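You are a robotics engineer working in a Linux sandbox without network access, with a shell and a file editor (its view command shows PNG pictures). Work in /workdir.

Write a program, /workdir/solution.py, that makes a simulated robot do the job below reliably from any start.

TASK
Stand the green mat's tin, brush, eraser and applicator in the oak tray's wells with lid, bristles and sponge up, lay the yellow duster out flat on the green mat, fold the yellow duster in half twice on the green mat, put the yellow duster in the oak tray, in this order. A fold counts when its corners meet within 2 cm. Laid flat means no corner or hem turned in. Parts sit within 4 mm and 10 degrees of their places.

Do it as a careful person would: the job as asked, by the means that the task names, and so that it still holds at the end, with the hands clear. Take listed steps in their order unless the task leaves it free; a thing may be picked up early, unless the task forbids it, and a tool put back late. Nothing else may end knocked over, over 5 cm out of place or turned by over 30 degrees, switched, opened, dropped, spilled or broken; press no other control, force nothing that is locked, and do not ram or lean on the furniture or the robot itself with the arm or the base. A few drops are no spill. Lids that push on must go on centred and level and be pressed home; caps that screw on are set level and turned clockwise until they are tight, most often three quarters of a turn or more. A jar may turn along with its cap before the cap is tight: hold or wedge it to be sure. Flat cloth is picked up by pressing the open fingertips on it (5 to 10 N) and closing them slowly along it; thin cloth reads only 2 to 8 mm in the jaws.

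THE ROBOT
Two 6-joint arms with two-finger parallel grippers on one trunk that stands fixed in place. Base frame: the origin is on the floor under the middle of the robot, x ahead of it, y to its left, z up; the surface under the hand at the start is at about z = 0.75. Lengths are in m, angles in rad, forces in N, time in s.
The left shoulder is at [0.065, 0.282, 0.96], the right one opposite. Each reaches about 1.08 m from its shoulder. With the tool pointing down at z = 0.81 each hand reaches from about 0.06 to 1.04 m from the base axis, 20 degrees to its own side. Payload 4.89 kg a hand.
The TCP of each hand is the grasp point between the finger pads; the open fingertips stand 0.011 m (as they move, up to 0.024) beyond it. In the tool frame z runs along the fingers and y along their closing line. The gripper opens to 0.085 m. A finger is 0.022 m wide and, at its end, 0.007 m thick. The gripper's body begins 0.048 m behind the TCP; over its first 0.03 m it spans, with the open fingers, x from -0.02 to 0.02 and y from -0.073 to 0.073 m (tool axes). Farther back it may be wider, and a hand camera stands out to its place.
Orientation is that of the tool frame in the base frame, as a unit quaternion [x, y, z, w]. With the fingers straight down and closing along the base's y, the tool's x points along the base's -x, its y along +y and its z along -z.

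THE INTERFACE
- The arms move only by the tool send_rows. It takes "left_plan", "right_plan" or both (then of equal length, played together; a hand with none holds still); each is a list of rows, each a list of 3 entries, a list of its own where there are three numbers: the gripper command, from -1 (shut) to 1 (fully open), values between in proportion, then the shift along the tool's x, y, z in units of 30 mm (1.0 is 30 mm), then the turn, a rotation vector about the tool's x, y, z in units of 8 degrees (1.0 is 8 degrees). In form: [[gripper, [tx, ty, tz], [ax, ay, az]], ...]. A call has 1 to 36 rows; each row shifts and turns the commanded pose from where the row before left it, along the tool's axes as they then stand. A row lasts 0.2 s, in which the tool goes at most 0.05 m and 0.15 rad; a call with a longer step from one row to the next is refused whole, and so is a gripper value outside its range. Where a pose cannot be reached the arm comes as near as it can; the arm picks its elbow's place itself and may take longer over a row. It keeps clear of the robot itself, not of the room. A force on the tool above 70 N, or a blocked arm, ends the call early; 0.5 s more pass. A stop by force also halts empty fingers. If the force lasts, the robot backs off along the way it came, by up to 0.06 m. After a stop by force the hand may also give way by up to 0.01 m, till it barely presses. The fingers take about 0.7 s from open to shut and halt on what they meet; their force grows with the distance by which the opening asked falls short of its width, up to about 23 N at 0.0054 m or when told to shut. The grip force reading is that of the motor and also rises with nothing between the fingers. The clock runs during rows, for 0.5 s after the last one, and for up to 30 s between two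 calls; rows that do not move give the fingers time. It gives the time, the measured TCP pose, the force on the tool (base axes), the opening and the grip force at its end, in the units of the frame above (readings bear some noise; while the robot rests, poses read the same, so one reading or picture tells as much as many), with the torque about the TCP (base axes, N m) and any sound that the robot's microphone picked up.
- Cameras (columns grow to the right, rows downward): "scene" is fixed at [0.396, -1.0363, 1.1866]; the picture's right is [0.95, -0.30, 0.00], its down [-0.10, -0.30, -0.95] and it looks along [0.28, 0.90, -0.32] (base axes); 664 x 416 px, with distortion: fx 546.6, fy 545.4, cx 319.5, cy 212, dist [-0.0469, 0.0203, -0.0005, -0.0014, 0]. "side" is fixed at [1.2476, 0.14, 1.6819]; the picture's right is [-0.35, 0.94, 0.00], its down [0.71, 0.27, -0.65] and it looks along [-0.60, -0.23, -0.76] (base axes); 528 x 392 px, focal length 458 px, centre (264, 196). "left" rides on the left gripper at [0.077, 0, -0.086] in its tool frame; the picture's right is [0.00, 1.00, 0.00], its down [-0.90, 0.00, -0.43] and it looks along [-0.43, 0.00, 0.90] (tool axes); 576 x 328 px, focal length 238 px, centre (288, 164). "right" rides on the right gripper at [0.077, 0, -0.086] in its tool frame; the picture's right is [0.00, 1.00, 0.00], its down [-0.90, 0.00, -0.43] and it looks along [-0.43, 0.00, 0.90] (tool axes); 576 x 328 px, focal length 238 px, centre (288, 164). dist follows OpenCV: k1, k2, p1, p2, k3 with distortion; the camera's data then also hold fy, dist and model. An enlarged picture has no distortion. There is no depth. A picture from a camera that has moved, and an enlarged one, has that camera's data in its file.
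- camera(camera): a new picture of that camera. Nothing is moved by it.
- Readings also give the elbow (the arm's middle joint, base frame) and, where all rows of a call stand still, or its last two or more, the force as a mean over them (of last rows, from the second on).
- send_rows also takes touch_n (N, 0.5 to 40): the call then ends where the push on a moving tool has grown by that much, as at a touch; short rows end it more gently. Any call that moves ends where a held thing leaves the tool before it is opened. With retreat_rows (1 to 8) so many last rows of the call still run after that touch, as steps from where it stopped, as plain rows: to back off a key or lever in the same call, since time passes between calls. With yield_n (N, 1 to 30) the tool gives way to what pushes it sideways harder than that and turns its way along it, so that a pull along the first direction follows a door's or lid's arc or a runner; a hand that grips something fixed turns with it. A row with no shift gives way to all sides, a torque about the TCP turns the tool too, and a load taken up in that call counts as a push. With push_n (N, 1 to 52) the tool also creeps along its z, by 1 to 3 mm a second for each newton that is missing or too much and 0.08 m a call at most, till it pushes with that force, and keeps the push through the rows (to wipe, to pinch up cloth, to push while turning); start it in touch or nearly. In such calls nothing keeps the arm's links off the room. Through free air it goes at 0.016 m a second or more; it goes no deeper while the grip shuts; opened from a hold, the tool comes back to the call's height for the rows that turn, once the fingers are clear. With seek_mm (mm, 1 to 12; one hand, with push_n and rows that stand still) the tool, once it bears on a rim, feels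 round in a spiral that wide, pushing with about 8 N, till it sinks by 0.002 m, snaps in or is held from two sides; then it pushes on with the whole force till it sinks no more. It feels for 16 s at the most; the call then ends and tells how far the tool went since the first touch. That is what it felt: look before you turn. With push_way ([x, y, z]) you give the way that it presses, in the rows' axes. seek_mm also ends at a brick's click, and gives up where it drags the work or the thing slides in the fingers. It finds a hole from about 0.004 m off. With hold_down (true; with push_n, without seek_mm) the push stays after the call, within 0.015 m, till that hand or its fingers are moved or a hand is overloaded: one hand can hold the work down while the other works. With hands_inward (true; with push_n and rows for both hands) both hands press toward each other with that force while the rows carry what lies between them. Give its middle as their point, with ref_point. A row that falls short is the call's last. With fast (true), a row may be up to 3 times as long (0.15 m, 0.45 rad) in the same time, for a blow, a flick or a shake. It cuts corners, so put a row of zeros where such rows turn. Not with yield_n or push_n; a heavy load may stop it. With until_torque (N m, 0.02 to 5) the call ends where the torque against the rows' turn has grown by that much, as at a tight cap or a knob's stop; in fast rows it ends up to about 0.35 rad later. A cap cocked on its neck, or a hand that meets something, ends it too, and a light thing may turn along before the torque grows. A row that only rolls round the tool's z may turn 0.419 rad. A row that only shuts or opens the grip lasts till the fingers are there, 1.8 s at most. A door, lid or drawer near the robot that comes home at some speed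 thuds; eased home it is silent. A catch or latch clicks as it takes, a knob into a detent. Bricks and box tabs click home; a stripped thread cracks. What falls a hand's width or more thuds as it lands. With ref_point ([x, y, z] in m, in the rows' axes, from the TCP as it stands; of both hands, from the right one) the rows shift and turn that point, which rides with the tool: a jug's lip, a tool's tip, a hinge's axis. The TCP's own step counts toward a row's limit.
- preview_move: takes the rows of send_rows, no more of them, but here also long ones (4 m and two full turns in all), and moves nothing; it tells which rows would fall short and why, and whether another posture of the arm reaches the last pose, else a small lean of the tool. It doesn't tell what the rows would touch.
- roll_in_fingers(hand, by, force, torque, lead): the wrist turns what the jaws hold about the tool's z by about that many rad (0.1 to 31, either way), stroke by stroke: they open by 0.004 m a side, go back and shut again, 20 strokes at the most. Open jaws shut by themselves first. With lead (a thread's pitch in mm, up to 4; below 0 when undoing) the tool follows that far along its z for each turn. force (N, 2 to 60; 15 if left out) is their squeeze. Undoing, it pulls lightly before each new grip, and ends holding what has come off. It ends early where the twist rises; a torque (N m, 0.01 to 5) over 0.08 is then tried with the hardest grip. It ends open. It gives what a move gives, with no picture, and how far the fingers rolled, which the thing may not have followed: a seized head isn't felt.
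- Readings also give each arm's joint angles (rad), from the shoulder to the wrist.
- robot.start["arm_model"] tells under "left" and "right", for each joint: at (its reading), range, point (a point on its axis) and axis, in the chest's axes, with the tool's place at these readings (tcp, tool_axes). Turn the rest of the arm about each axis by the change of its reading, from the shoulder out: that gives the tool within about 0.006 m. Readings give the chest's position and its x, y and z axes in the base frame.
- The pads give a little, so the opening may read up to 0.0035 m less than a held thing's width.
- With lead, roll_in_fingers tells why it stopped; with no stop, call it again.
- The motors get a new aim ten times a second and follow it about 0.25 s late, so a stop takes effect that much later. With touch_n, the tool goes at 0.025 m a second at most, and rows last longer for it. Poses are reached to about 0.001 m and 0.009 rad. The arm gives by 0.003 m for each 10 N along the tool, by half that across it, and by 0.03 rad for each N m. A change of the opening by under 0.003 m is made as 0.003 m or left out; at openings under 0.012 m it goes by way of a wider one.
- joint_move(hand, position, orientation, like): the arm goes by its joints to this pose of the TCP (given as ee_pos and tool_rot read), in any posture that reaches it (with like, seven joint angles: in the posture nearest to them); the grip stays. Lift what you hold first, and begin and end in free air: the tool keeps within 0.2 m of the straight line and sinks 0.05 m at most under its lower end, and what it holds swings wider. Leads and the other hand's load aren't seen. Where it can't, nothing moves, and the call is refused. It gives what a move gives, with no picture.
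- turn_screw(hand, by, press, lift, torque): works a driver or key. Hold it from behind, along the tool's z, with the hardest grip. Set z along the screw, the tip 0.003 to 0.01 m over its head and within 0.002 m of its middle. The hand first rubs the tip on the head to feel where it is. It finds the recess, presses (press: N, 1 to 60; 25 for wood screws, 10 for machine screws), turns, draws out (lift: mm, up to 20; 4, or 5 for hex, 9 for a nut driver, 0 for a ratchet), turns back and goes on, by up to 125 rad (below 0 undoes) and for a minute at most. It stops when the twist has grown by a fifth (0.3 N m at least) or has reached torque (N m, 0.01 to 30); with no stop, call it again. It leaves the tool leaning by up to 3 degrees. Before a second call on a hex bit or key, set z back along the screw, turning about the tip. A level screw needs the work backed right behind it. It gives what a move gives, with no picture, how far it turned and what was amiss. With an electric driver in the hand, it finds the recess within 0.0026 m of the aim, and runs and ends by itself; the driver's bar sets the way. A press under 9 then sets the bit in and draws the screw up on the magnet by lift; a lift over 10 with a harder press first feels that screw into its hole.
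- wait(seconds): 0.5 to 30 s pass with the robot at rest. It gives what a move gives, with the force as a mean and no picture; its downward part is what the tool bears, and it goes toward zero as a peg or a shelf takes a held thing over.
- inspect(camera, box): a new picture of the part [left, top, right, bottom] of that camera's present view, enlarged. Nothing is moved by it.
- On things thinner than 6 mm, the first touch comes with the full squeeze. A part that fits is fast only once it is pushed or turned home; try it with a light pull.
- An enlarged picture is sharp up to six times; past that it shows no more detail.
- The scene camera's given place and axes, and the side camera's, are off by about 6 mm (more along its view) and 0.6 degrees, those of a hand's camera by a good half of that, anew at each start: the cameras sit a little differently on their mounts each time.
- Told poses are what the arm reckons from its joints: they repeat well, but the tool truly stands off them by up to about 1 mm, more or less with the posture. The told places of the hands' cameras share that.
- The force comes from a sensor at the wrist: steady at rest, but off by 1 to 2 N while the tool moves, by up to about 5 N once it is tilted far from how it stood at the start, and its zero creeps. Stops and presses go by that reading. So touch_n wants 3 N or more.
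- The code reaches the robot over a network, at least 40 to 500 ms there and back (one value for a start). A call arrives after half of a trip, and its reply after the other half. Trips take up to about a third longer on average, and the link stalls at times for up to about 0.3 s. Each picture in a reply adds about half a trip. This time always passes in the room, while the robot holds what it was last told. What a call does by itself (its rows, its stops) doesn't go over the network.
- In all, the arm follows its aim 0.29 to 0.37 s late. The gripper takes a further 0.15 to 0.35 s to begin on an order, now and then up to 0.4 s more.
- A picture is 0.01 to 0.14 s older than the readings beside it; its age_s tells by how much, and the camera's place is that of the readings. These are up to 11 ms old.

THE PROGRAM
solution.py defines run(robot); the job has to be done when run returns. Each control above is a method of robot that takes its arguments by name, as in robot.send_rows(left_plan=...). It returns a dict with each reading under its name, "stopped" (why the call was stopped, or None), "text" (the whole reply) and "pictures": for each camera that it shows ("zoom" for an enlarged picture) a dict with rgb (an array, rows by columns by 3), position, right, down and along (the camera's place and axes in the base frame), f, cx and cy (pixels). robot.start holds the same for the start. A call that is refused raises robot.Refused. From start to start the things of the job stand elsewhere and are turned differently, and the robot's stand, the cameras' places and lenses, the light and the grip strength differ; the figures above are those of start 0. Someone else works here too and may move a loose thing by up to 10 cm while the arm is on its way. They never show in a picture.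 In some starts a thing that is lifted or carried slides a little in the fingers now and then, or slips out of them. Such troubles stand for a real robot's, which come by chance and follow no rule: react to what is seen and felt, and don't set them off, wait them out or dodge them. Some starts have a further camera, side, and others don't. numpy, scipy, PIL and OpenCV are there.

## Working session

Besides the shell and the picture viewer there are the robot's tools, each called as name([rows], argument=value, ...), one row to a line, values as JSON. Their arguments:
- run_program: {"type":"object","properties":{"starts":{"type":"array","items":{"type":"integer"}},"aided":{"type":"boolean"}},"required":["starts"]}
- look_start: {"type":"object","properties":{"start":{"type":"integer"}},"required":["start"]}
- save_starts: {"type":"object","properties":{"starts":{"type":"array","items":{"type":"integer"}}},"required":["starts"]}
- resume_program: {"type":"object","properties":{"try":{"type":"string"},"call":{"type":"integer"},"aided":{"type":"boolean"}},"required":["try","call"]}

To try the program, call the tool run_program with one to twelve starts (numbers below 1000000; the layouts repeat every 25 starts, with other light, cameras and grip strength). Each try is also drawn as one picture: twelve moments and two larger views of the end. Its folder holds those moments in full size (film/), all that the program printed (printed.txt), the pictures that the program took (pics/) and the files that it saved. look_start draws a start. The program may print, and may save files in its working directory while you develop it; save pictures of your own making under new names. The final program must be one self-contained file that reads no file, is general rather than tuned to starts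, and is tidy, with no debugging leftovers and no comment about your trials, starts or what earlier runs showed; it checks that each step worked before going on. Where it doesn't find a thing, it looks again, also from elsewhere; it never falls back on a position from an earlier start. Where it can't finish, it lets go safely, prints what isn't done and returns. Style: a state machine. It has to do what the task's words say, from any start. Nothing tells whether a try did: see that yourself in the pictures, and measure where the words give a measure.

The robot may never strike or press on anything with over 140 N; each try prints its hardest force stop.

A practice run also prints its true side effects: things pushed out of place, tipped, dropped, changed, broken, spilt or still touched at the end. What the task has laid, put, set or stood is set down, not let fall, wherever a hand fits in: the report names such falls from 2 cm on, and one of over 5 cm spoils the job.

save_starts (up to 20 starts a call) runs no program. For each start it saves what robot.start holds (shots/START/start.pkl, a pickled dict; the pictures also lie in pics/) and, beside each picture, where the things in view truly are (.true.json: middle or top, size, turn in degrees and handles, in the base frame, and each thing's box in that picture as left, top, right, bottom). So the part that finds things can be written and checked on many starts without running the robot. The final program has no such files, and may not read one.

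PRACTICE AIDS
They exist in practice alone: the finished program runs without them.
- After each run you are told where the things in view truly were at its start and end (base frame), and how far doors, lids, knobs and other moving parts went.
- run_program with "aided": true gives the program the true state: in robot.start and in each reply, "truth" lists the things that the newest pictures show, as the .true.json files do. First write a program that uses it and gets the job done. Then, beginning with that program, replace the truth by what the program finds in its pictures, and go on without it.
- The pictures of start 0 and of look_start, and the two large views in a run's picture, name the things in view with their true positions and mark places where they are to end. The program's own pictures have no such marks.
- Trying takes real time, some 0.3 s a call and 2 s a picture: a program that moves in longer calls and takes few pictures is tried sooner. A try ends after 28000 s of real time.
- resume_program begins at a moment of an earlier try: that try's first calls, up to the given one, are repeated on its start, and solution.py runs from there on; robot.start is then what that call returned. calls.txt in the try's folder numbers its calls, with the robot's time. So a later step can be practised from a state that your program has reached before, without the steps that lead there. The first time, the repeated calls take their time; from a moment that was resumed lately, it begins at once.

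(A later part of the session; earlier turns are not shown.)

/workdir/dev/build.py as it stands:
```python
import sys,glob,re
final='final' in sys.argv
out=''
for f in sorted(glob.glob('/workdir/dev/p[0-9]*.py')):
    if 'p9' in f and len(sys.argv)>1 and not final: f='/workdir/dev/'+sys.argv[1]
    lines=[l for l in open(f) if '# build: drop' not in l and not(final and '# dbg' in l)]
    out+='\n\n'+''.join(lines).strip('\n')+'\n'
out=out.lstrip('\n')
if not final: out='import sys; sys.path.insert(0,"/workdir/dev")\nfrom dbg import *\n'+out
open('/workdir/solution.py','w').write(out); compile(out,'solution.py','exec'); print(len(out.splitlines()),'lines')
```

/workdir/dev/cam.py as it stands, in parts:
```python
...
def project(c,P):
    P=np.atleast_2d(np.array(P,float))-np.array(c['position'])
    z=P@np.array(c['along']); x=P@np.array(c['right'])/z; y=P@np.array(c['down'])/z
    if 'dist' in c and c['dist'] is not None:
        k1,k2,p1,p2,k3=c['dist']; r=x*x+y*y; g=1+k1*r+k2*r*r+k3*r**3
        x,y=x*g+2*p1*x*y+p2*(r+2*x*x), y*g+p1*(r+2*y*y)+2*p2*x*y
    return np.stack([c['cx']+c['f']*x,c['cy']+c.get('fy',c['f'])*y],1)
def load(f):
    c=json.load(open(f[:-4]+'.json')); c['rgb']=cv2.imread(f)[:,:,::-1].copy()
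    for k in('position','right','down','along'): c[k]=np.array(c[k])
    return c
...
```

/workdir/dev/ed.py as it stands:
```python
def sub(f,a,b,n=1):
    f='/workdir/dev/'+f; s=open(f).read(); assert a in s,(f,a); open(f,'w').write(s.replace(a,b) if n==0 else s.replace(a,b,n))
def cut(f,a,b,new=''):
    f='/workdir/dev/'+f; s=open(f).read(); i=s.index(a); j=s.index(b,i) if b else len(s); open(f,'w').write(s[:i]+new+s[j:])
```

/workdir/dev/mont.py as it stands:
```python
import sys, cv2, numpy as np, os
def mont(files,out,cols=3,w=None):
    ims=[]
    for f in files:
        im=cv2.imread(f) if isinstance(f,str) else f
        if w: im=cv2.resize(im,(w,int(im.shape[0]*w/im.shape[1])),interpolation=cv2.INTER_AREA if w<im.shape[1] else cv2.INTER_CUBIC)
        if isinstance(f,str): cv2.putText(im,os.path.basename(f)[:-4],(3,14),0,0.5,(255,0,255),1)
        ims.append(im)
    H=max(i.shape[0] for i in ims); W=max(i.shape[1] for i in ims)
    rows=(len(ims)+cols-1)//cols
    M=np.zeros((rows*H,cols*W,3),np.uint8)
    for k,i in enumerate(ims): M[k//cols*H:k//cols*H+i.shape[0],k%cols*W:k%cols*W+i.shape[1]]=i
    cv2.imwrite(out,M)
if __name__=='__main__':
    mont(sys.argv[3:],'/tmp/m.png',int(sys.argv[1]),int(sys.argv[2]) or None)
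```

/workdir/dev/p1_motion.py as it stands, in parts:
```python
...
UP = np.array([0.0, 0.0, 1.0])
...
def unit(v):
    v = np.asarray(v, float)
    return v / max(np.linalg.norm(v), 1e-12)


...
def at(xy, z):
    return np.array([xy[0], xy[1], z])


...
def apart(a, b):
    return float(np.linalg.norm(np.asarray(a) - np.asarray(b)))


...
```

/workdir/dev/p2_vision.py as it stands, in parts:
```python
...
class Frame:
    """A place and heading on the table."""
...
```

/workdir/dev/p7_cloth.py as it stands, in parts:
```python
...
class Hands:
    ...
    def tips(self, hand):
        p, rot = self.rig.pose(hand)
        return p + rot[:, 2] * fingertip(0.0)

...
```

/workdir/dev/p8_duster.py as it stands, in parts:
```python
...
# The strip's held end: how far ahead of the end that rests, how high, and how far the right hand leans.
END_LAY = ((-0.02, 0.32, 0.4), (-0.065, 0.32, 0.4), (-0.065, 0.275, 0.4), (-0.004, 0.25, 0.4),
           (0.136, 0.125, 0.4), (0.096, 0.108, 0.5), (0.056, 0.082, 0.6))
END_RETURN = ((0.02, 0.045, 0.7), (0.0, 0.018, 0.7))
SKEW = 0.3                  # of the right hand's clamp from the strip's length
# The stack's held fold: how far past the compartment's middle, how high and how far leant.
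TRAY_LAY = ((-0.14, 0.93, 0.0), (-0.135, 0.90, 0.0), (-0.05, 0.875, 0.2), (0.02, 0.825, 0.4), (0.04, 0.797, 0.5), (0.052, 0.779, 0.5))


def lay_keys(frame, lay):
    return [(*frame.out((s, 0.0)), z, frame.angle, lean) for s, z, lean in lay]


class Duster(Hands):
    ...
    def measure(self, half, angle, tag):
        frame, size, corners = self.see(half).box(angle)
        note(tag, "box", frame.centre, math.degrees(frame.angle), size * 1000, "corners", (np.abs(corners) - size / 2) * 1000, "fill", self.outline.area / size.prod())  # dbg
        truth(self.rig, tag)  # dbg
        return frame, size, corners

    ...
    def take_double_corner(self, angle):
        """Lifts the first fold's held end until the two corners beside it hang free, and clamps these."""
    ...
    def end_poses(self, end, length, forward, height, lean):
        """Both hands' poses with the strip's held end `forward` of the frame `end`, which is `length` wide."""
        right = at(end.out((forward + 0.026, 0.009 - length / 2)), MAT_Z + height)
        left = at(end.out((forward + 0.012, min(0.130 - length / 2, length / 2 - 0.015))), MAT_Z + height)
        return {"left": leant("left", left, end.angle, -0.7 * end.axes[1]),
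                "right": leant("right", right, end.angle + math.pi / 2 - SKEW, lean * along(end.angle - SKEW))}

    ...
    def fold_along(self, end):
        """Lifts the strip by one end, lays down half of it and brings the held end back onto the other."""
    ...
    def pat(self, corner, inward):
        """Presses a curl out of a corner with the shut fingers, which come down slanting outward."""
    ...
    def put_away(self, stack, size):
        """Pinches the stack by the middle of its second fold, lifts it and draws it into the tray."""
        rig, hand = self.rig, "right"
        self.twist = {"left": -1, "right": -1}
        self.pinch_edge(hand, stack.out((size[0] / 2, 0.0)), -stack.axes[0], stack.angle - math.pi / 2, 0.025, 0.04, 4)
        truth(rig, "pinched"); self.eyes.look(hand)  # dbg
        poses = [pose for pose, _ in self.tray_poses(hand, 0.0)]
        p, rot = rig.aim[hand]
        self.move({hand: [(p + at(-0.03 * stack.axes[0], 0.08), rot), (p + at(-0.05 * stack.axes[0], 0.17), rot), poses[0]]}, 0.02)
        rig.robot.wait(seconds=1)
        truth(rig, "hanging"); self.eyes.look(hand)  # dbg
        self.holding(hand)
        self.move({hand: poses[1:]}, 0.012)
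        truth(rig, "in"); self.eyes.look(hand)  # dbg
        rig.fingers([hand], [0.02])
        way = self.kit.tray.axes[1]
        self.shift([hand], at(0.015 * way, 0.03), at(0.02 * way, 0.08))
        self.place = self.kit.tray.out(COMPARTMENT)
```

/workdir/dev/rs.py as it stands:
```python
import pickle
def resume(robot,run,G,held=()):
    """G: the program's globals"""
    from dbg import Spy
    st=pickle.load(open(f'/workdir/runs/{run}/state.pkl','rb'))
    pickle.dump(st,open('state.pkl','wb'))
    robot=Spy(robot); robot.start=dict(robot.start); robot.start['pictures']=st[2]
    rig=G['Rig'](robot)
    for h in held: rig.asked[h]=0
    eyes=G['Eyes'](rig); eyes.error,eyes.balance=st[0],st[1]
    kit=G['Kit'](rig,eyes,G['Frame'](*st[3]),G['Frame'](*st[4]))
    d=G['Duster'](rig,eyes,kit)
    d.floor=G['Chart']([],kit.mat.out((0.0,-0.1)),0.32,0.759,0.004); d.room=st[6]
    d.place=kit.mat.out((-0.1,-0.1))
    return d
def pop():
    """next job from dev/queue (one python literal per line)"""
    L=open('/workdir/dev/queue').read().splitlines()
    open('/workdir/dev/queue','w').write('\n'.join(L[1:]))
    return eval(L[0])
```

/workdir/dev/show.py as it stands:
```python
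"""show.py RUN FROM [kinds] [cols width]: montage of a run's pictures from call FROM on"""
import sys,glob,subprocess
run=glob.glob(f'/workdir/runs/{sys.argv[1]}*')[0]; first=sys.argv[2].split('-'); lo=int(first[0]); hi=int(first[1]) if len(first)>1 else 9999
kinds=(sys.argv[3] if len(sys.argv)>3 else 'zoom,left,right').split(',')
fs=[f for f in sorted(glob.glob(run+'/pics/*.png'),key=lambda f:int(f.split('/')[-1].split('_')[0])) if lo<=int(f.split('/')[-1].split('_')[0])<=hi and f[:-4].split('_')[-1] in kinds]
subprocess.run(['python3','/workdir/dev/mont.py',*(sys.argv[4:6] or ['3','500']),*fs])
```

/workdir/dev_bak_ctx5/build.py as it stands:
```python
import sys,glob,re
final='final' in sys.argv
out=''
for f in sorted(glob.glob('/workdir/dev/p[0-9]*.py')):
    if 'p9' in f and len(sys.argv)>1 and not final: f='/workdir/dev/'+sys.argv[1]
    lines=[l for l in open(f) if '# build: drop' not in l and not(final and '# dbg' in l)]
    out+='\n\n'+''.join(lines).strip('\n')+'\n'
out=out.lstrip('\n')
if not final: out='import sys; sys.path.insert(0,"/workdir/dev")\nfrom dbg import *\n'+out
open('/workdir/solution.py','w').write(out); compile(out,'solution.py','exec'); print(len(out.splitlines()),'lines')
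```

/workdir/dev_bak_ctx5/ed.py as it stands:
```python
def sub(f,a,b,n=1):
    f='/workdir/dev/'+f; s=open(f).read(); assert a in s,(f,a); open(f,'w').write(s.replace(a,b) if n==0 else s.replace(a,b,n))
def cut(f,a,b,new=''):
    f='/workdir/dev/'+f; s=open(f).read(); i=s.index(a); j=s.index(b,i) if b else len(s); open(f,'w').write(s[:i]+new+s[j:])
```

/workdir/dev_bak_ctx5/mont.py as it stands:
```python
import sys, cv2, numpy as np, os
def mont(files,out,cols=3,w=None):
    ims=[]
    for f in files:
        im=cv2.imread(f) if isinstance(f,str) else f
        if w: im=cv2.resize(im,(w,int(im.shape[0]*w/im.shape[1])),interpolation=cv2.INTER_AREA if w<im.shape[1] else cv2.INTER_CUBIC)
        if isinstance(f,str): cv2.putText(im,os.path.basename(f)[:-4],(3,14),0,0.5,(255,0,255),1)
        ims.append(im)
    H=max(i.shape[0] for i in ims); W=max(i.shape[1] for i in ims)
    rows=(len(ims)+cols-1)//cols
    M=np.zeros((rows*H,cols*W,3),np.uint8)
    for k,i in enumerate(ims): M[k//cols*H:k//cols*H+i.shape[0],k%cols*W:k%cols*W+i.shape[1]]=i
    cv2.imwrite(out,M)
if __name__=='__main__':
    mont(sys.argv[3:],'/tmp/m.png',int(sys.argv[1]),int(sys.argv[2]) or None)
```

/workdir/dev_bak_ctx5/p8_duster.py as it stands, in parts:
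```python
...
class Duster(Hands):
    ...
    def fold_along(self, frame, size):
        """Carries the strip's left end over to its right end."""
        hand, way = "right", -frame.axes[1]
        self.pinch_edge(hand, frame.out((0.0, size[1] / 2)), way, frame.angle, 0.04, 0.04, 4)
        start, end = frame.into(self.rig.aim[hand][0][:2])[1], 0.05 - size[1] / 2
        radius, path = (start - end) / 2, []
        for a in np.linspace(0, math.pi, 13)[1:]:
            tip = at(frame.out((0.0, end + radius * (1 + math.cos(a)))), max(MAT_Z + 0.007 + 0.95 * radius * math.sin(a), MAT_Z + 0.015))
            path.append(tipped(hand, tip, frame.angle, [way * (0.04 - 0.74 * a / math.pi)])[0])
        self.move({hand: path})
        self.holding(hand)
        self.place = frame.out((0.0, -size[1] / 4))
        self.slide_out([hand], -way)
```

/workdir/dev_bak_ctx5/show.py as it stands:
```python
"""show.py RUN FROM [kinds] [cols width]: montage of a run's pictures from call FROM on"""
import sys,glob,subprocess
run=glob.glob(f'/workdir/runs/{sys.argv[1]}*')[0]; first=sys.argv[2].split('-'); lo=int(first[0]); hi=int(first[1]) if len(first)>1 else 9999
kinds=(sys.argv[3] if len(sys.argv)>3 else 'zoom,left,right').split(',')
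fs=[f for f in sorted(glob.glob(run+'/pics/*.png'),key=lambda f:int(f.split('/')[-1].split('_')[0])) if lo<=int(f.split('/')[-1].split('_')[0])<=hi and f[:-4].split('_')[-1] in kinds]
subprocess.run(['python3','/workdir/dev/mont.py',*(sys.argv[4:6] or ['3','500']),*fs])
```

View /tmp/m.png

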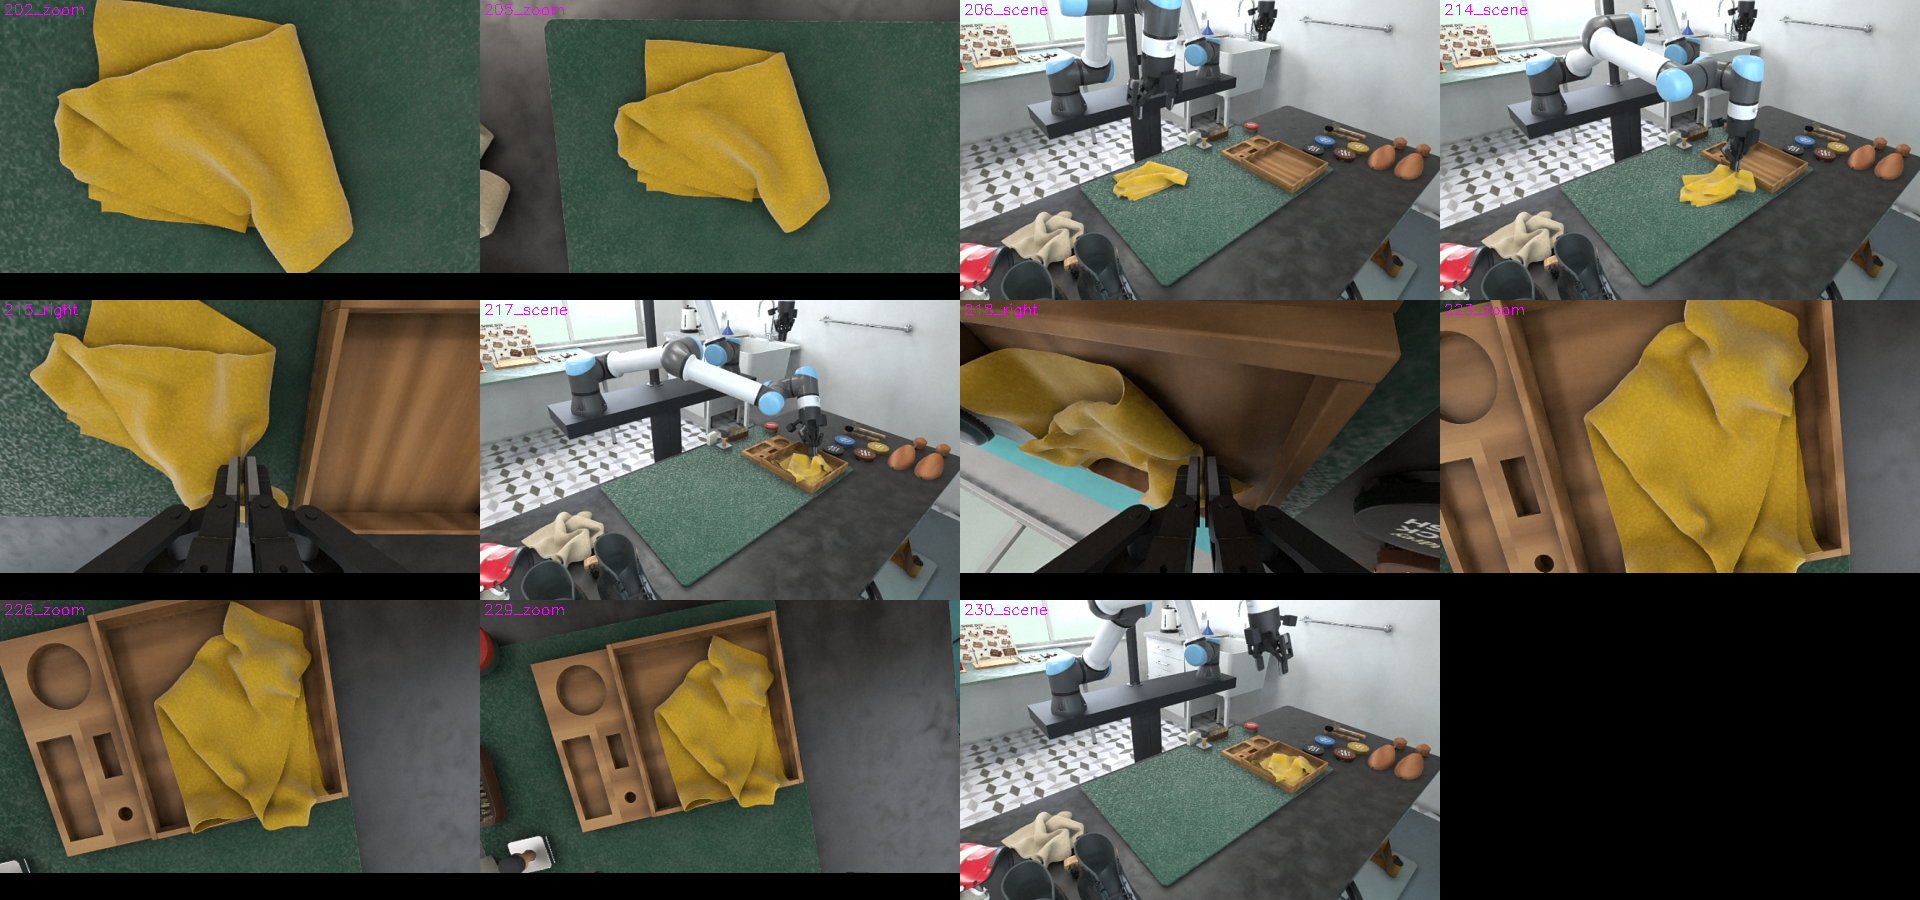

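```bash
cd /workdir/dev; python3 - <<'EOF'
from ed import *
cut('p8_duster.py','END_LAY = ','END_RETURN','''END_LAY = ((-0.03, 0.31, 0.4), (-0.085, 0.31, 0.4), (-0.085, 0.262, 0.4), (-0.05, 0.24, 0.4),
           (0.13, 0.122, 0.4), (0.096, 0.108, 0.5), (0.056, 0.082, 0.6))
''')
EOF
cat > e8.py <<'EOF'
from rs import resume,pop
def zoomscene(d,point,half):
    import json,glob
    c=json.load(open(sorted(glob.glob('/workdir/runs/050_start20/pics/*scene.json'))[-1]))
    from cam import project
    u,v=project(c,point)[0]; s=c['f']*half/apart(point,c['position'])
    return d.rig.robot.inspect(camera='scene',box=[int(u-1.5*s),int(v-s),int(u+1.5*s),int(v+s)])
def run(robot):
    d=resume(robot,'038_start20',globals(),held=['left']); rig=d.rig; mat=d.kit.mat
    d.eyes.busy={'left'}
    d.take_double_corner(mat.angle)
    d.eyes.busy=set()
    end=Frame(mat.out((-0.165,-0.13)),mat.angle)
    def carry(e,l,keys,f=d.carry_end):
        for k in keys:
            f(e,l,[k])
            if k[1]<0.27: zoomscene(d,at(end.out((0.04,0)),0.82),0.12)
    d.carry_end=carry
    angle=d.fold_along(end)
    frame,size,corners=d.measure(0.11,angle,'stack')
    c=frame.out(corners[0]); d.pat(c,unit(frame.centre-c))
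    frame,size,corners=d.measure(0.11,angle,'patted')
    zoomscene(d,at(frame.centre,0.77),0.08)
EOF
python3 build.py e8.py
```

```text
1440 lines
```

resume_program(try="051_start20", call=142, aided=true)

```text
start 20: the program ran to its end; ended at 370 s after 46 calls; force stops 0; side effects: none; picture: runs/054_start20/film.png
truly, at the start (base frame, m): red dubbin tin middle [0.654, 0.109, 0.773], turned -142.0 degrees; goat-hair buffing brush middle [0.611, -0.043, 0.779], turned -93.0 degrees; sponge-tipped applicator middle [0.642, -0.142, 0.794], turned -90.0 degrees; suede eraser middle [0.589, -0.167, 0.781], turned -71.0 degrees; yellow duster middle [0.697, 0.272, 0.767], its own corners [[0.594, 0.292, 0.767], [0.609, 0.218, 0.76], [0.791, 0.275, 0.751], [0.755, 0.376, 0.759]], 28% lying open; green mat top [0.8, -0.36, 0.759], turned 180.0 degrees; oak tray top [0.908, -0.025, 0.765], turned 180.0 degrees; green mat middle [0.8, -0.24, 0.754], turned -90.0 degrees; steel applicator holder middle [0.642, -0.142, 0.766], turned -90.0 degrees; canvas white lid middle [0.9, 0.26, 0.764], turned -105.0 degrees; canvas white tin middle [0.9, 0.26, 0.758], turned -105.0 degrees; oak valet tray middle [0.862, -0.025, 0.774], turned -90.0 degrees; black polish dauber middle [0.912, 0.38, 0.764], turned 10.0 degrees; black polish lid middle [0.91, 0.16, 0.764], turned -80.0 degrees; black polish tin middle [0.91, 0.16, 0.758], turned -80.0 degrees; white-bristled dauber middle [0.913, 0.44, 0.764], turned 5.0 degrees
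truly, at the end (base frame, m): red dubbin tin middle [0.654, 0.109, 0.773], turned -142.0 degrees; goat-hair buffing brush middle [0.611, -0.043, 0.779], turned -93.0 degrees; sponge-tipped applicator middle [0.642, -0.142, 0.794], turned -90.0 degrees; suede eraser middle [0.584, -0.152, 0.781], turned -81.0 degrees; yellow duster middle [0.654, -0.373, 0.765], its own corners [[0.579, -0.434, 0.759], [0.582, -0.43, 0.759], [0.599, -0.432, 0.759], [0.583, -0.437, 0.762]], 26% lying open; green mat top [0.8, -0.36, 0.759], turned 180.0 degrees; oak tray top [0.908, -0.025, 0.765], turned 180.0 degrees; green mat middle [0.8, -0.24, 0.754], turned -90.0 degrees; steel applicator holder middle [0.642, -0.142, 0.766], turned -90.0 degrees; black-bristled shoe brush middle [0.881, -0.681, 0.768], turned -108.0 degrees; beige rag middle [0.742, -0.719, 0.767], its own corners [[0.753, -0.725, 0.753], [0.825, -0.766, 0.753], [0.674, -0.822, 0.757], [0.67, -0.679, 0.753]], 38% lying open; oak valet tray middle [0.862, -0.025, 0.774], turned -90.0 degrees
truly, parts that move: brown carton right bottom flap turns from 90 (shut) to 0 (open) degrees: -0 at the start, -0 to -0 on the way, -0 at the end; brown carton back bottom flap turns from 90 (shut) to 0 (open) degrees: 0 at the start, 0 to 0 on the way, 0 at the end
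```

```bash
cd /workdir/dev; cat ../runs/054_start20/notes.txt; tail -1 ../runs/054_start20/calls.txt; python3 show.py 054 187 zoom 4 480
```

```text
3 t=317 flag [0.6458 -0.3519 0.9201] [0.6146 -0.346 0.791]
5 t=317    TRUTH flag [[619 -328 792] [881 -393 766] [888 -390 766] [614 -356 796]] open 0.3 top 0.931 d01 12 23 30 02 13 [271 8 278 29 277 271]
7 t=322 clamp [0.6422 -0.3468 0.7971] 0.0024
9 t=322    TRUTH clamp [[607 -346 792] [877 -394 766] [886 -391 766] [614 -347 795]] open 0.28 top 0.931 d01 12 23 30 02 13 [275 9 277 8 284 269]
13 t=331    TRUTH hang [[559 -438 1095] [584 -432 813] [602 -428 807] [561 -438 1092]] open 0.08 top 1.098 d01 12 23 30 02 13 [283 19 288 4 291 280]
24 t=342 resting [0.5903 -0.432] [0.5983 -0.289] [-40.08 -67.06] [-32.91 75.97] 0.1432
25 t=342    TRUTH hover [[695 -438 864] [592 -425 763] [599 -430 760] [697 -437 862]] open 0.29 top 0.868 d01 12 23 30 02 13 [145 9 142 3 142 145]
29 t=347 down [0.6104 -0.3055 0.7783] [0.6178 -0.4262 0.7761]
30 t=347    TRUTH down [[596 -431 798] [589 -427 761] [599 -430 759] [599 -430 796]] open 0.25 top 0.801 d01 12 23 30 02 13 [38 11 37 4 39 37]
35 t=356 stack box [0.659 -0.3664] -4.329 [149.5 151.0] corners [[-7.593 -4.128] [-5.079 1.249] [-3.302 1.065] [1.489 -6.017]] fill 0.9957
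36 t=356    TRUTH stack [[584 -428 763] [584 -424 759] [599 -432 760] [590 -431 771]] open 0.26 top 0.78 d01 12 23 30 02 13 [6 17 14 10 16 15]
44 t=369 patted box [0.6537 -0.3707] -5.087 [148.2 154.3] corners [[-11.06 -3.236] [-6.306 1.408] [-2.569 -2.348] [1.352 -9.839]] fill 0.9904
45 t=369    TRUTH patted [[579 -434 759] [582 -430 759] [599 -432 759] [583 -437 762]] open 0.26 top 0.78 d01 12 23 30 02 13 [5 17 17 6 20 8]
188 369.8 s inspect
```

View /tmp/m.png

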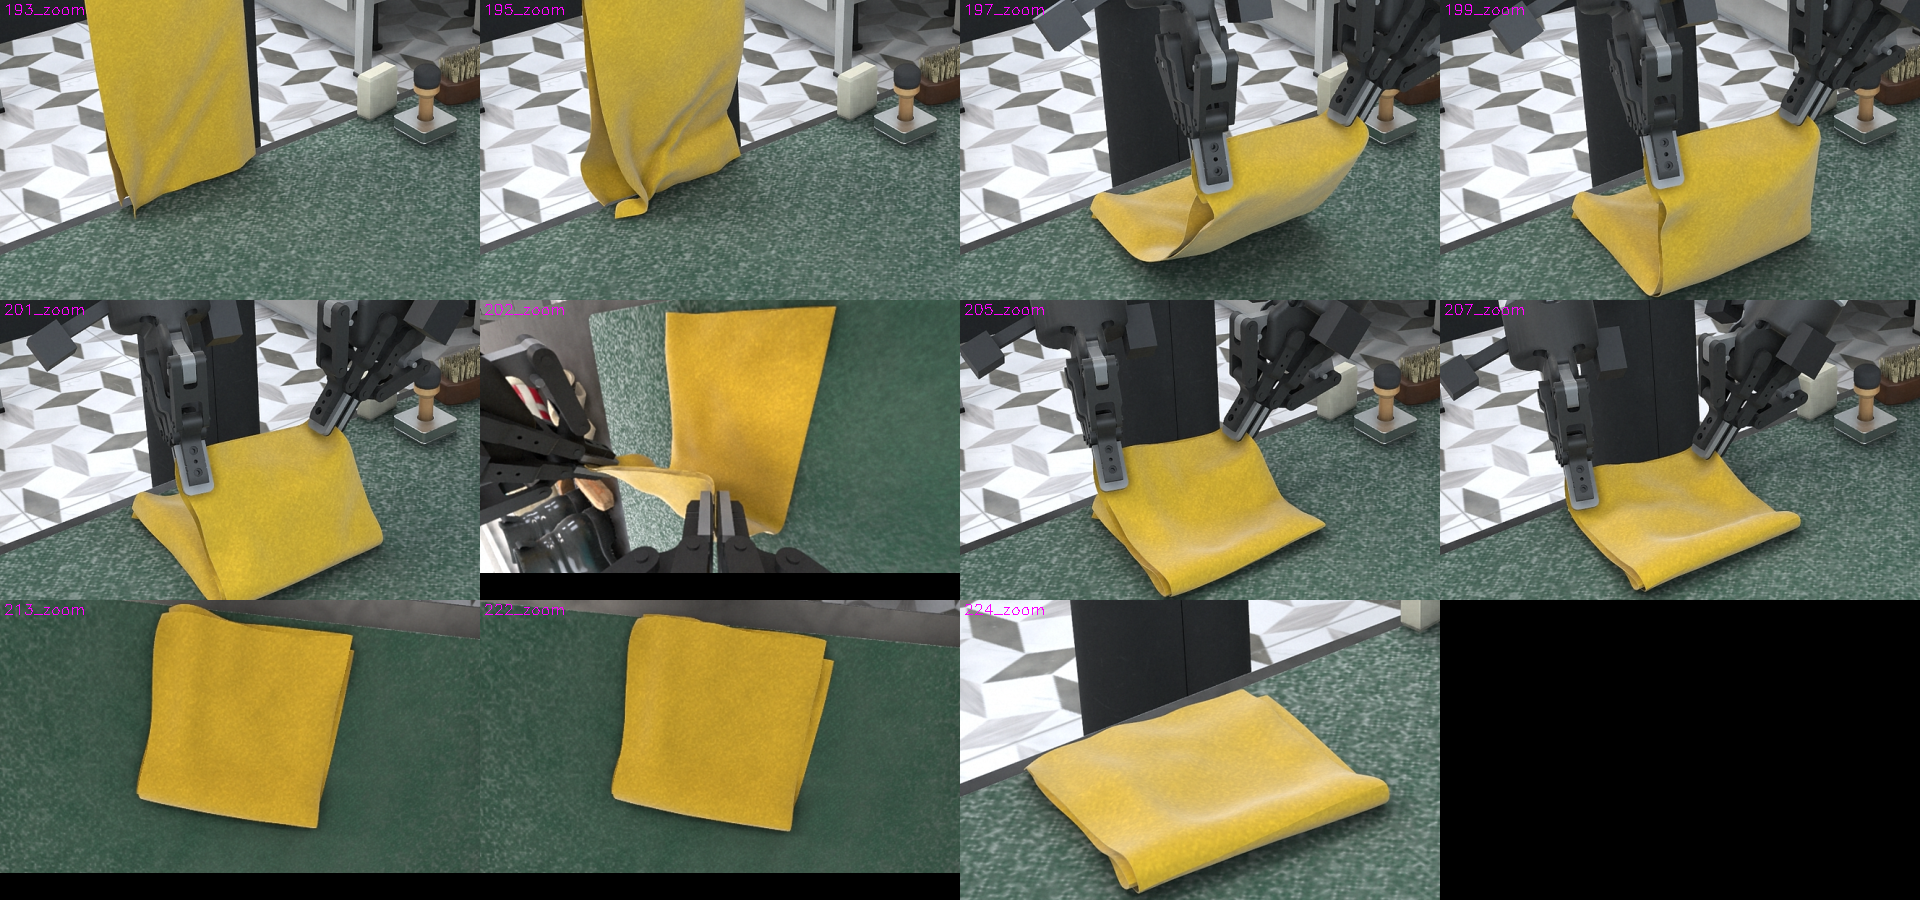

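```bash
cd /workdir/dev
python3 - <<'EOF'
from ed import *
cut('p8_duster.py','END_LAY = ','END_RETURN','''END_LAY = ((-0.06, 0.31, 0.4), (-0.15, 0.30, 0.4), (-0.15, 0.225, 0.4), (0.06, 0.22, 0.4),
           (0.125, 0.122, 0.4), (0.096, 0.108, 0.5), (0.056, 0.082, 0.6))
''')
sub('p8_duster.py','END_RETURN = ((0.02, 0.045, 0.7), (0.0, 0.018, 0.7))','END_RETURN = ((0.022, 0.045, 0.7), (0.004, 0.018, 0.7))')
sub('p8_duster.py','min(0.130 - length / 2, length / 2 - 0.015)','min(0.132 - length / 2, length / 2 - 0.012)')
cut('p8_duster.py','TRAY_LAY = ','\n\n\ndef lay_keys','''TRAY_LAY = ((-0.135, 0.92, 0.0), (-0.135, 0.88, 0.0), (-0.04, 0.872, 0.2), (0.0, 0.835, 0.4), (0.025, 0.80, 0.5), (0.042, 0.779, 0.5))''')
sub('p8_duster.py','0.025, 0.04, 4)','0.04, 0.04, 4)')
EOF
cat > e8.py <<'EOF'
from rs import resume,pop
def zoomscene(d,point,half):
    import json,glob
    c=json.load(open(sorted(glob.glob('/workdir/runs/050_start20/pics/*scene.json'))[-1]))
    from cam import project
    u,v=project(c,point)[0]; s=c['f']*half/apart(point,c['position'])
    return d.rig.robot.inspect(camera='scene',box=[int(u-1.5*s),int(v-s),int(u+1.5*s),int(v+s)])
def run(robot):
    d=resume(robot,'038_start20',globals(),held=['left']); rig=d.rig; mat=d.kit.mat
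    d.eyes.busy={'left'}
    d.take_double_corner(mat.angle)
    d.eyes.busy=set()
    end=Frame(mat.out((-0.175,-0.13)),mat.angle)
    def carry(e,l,keys,f=d.carry_end):
        for k in keys:
            f(e,l,[k])
            if 0.11<k[1]<0.222: zoomscene(d,at(end.out((0.04,0)),0.82),0.12)
    d.carry_end=carry
    angle=d.fold_along(end)
    frame,size,corners=d.measure(0.11,angle,'stack')
    c=frame.out(corners[0]); d.pat(c,unit(frame.centre-c))
    frame,size,corners=d.measure(0.11,angle,'patted')
    zoomscene(d,at(frame.centre,0.77),0.08)
    def tr(rig,tag,f=truth):
        f(rig,tag); zoomscene(d,d.tips('right')-0.03*UP,0.12)
    globals()['truth']=tr
    d.put_away(frame,size)
    frame,size,corners=d.measure(0.11,angle,'tray')
EOF
python3 build.py e8.py
```

```text
1445 lines
```

resume_program(try="051_start20", call=142, aided=true)

```text
start 20: the program ran to its end; ended at 408 s after 66 calls; force stops 0; side effects: none; picture: runs/055_start20/film.png
truly, at the start (base frame, m): red dubbin tin middle [0.654, 0.109, 0.773], turned -142.0 degrees; goat-hair buffing brush middle [0.611, -0.043, 0.779], turned -93.0 degrees; sponge-tipped applicator middle [0.642, -0.142, 0.794], turned -90.0 degrees; suede eraser middle [0.589, -0.167, 0.781], turned -71.0 degrees; yellow duster middle [0.697, 0.272, 0.767], its own corners [[0.594, 0.292, 0.767], [0.609, 0.218, 0.76], [0.791, 0.275, 0.751], [0.755, 0.376, 0.759]], 28% lying open; green mat top [0.8, -0.36, 0.759], turned 180.0 degrees; oak tray top [0.908, -0.025, 0.765], turned 180.0 degrees; green mat middle [0.8, -0.24, 0.754], turned -90.0 degrees; steel applicator holder middle [0.642, -0.142, 0.766], turned -90.0 degrees; canvas white lid middle [0.9, 0.26, 0.764],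 turned -105.0 degrees; canvas white tin middle [0.9, 0.26, 0.758], turned -105.0 degrees; oak valet tray middle [0.862, -0.025, 0.774], turned -90.0 degrees; black polish dauber middle [0.912, 0.38, 0.764], turned 10.0 degrees; black polish lid middle [0.91, 0.16, 0.764], turned -80.0 degrees; black polish tin middle [0.91, 0.16, 0.758], turned -80.0 degrees; white-bristled dauber middle [0.913, 0.44, 0.764], turned 5.0 degrees
truly, at the end (base frame, m): red dubbin tin middle [0.654, 0.109, 0.773], turned -142.0 degrees; goat-hair buffing brush middle [0.611, -0.043, 0.779], turned -93.0 degrees; sponge-tipped applicator middle [0.642, -0.142, 0.794], turned -90.0 degrees; suede eraser middle [0.584, -0.152, 0.781], turned -81.0 degrees; yellow duster middle [0.913, -0.038, 0.771], its own corners [[0.99, -0.104, 0.769], [0.993, -0.1, 0.766], [0.94, -0.112, 0.766], [0.993, -0.065, 0.77]], 26% lying open; green mat top [0.8, -0.36, 0.759], turned 180.0 degrees; oak tray top [0.908, -0.025, 0.765], turned 180.0 degrees; oak valet tray middle [0.862, -0.025, 0.774], turned -90.0 degrees; green mat middle [0.8, -0.24, 0.754], turned -90.0 degrees; black polish lid middle [0.91, 0.16, 0.764], turned -80.0 degrees; black polish tin middle [0.91, 0.16, 0.758], turned -80.0 degrees; steel applicator holder middle [0.642, -0.142, 0.766], turned -90.0 degrees; brown polish lid middle [1.0, 0.22, 0.764], turned -60.0 degrees; brown polish tin middle [1.0, 0.22, 0.758], turned -60.0 degrees; canvas white lid middle [0.9, 0.26, 0.764], turned -105.0 degrees; canvas white tin middle [0.9, 0.26, 0.758], turned -105.0 degrees
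truly, parts that move: brown carton right bottom flap turns from 90 (shut) to 0 (open) degrees: -0 at the start, -0 to -0 on the way, -0 at the end; brown carton back bottom flap turns from 90 (shut) to 0 (open) degrees: 0 at the start, 0 to 0 on the way, 0 at the end; brown carton right wall turns from 90 (shut) to 0 (open) degrees: 2 at the start, 2 to 2 on the way, 2 at the end
```

```bash
cd /workdir/dev; cat ../runs/055_start20/notes.txt; tail -1 ../runs/055_start20/calls.txt; python3 show.py 055 187 zoom,right 4 480
```

```text
3 t=317 flag [0.6456 -0.3516 0.9202] [0.6146 -0.346 0.791]
5 t=317    TRUTH flag [[620 -326 792] [880 -392 766] [888 -390 766] [613 -355 796]] open 0.3 top 0.931 d01 12 23 30 02 13 [270 8 279 30 277 271]
7 t=322 clamp [0.643 -0.3464 0.7972] 0.002
9 t=322    TRUTH clamp [[608 -346 793] [878 -393 766] [886 -390 766] [614 -347 796]] open 0.28 top 0.931 d01 12 23 30 02 13 [275 9 277 7 283 270]
13 t=331    TRUTH hang [[482 -439 1084] [509 -429 803] [526 -429 800] [485 -437 1082]] open 0.07 top 1.089 d01 12 23 30 02 13 [282 17 285 4 288 280]
21 t=343 resting [0.6365 -0.4346] [0.6287 -0.2969] [16.23 -69.3] [7.537 68.26] 0.1378
22 t=343    TRUTH hover [[685 -439 864] [635 -441 761] [634 -441 760] [687 -437 863]] open 0.26 top 0.869 d01 12 23 30 02 13 [115 1 116 3 116 115]
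24 t=346 down [0.6454 -0.3094 0.7775] [0.6674 -0.4252 0.7772]
25 t=346    TRUTH down [[647 -435 798] [635 -440 761] [634 -441 760] [649 -432 797]] open 0.26 top 0.803 d01 12 23 30 02 13 [39 2 41 4 41 39]
30 t=356 stack box [0.7013 -0.3669] 1.136 [149.5 148.1] corners [[-2.671 -5.079] [-2.035 -0.7877] [-1.375 0.5562] [-0.5794 -2.908]] fill 1
31 t=356    TRUTH stack [[631 -436 764] [635 -442 760] [634 -441 760] [640 -436 770]] open 0.27 top 0.779 d01 12 23 30 02 13 [8 1 13 11 7 13]
39 t=369 patted box [0.7013 -0.367] 1.192 [149.7 148.2] corners [[-1.673 -5.192] [-2.152 -0.4638] [-1.209 0.6394] [-1.761 -2.321]] fill 1.001
40 t=369    TRUTH patted [[630 -437 763] [635 -442 760] [634 -441 760] [639 -438 768]] open 0.26 top 0.779 d01 12 23 30 02 13 [8 1 10 10 6 10]
47 t=383 edge right 0.0024 [0.7365 -0.367 0.7871]
48 t=383    TRUTH pinched [[620 -439 762] [624 -444 761] [629 -444 760] [638 -437 766]] open 0.24 top 0.79 d01 12 23 30 02 13 [6 5 13 19 10 16]
53 t=391    TRUTH hanging [[959 -161 783] [954 -146 779] [950 -141 778] [967 -166 815]] open 0.08 top 0.944 d01 12 23 30 02 13 [16 6 48 33 22 43]
57 t=398    TRUTH in [[990 -104 769] [993 -100 766] [940 -112 766] [991 -66 771]] open 0.25 top 0.802 d01 12 23 30 02 13 [6 54 69 38 51 34]
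64 t=407 tray box [0.9125 -0.0388] 9.192 [150.2 157.7] corners [[2.336 -2.658] [-7.354 1.095] [-3.499 -7.306] [-5.136 -4.713]] fill 0.9931
65 t=407    TRUTH tray [[990 -104 769] [993 -100 766] [940 -112 766] [993 -65 770]] open 0.26 top 0.798 d01 12 23 30 02 13 [6 54 71 39 51 35]
208 407.6 s inspect
```

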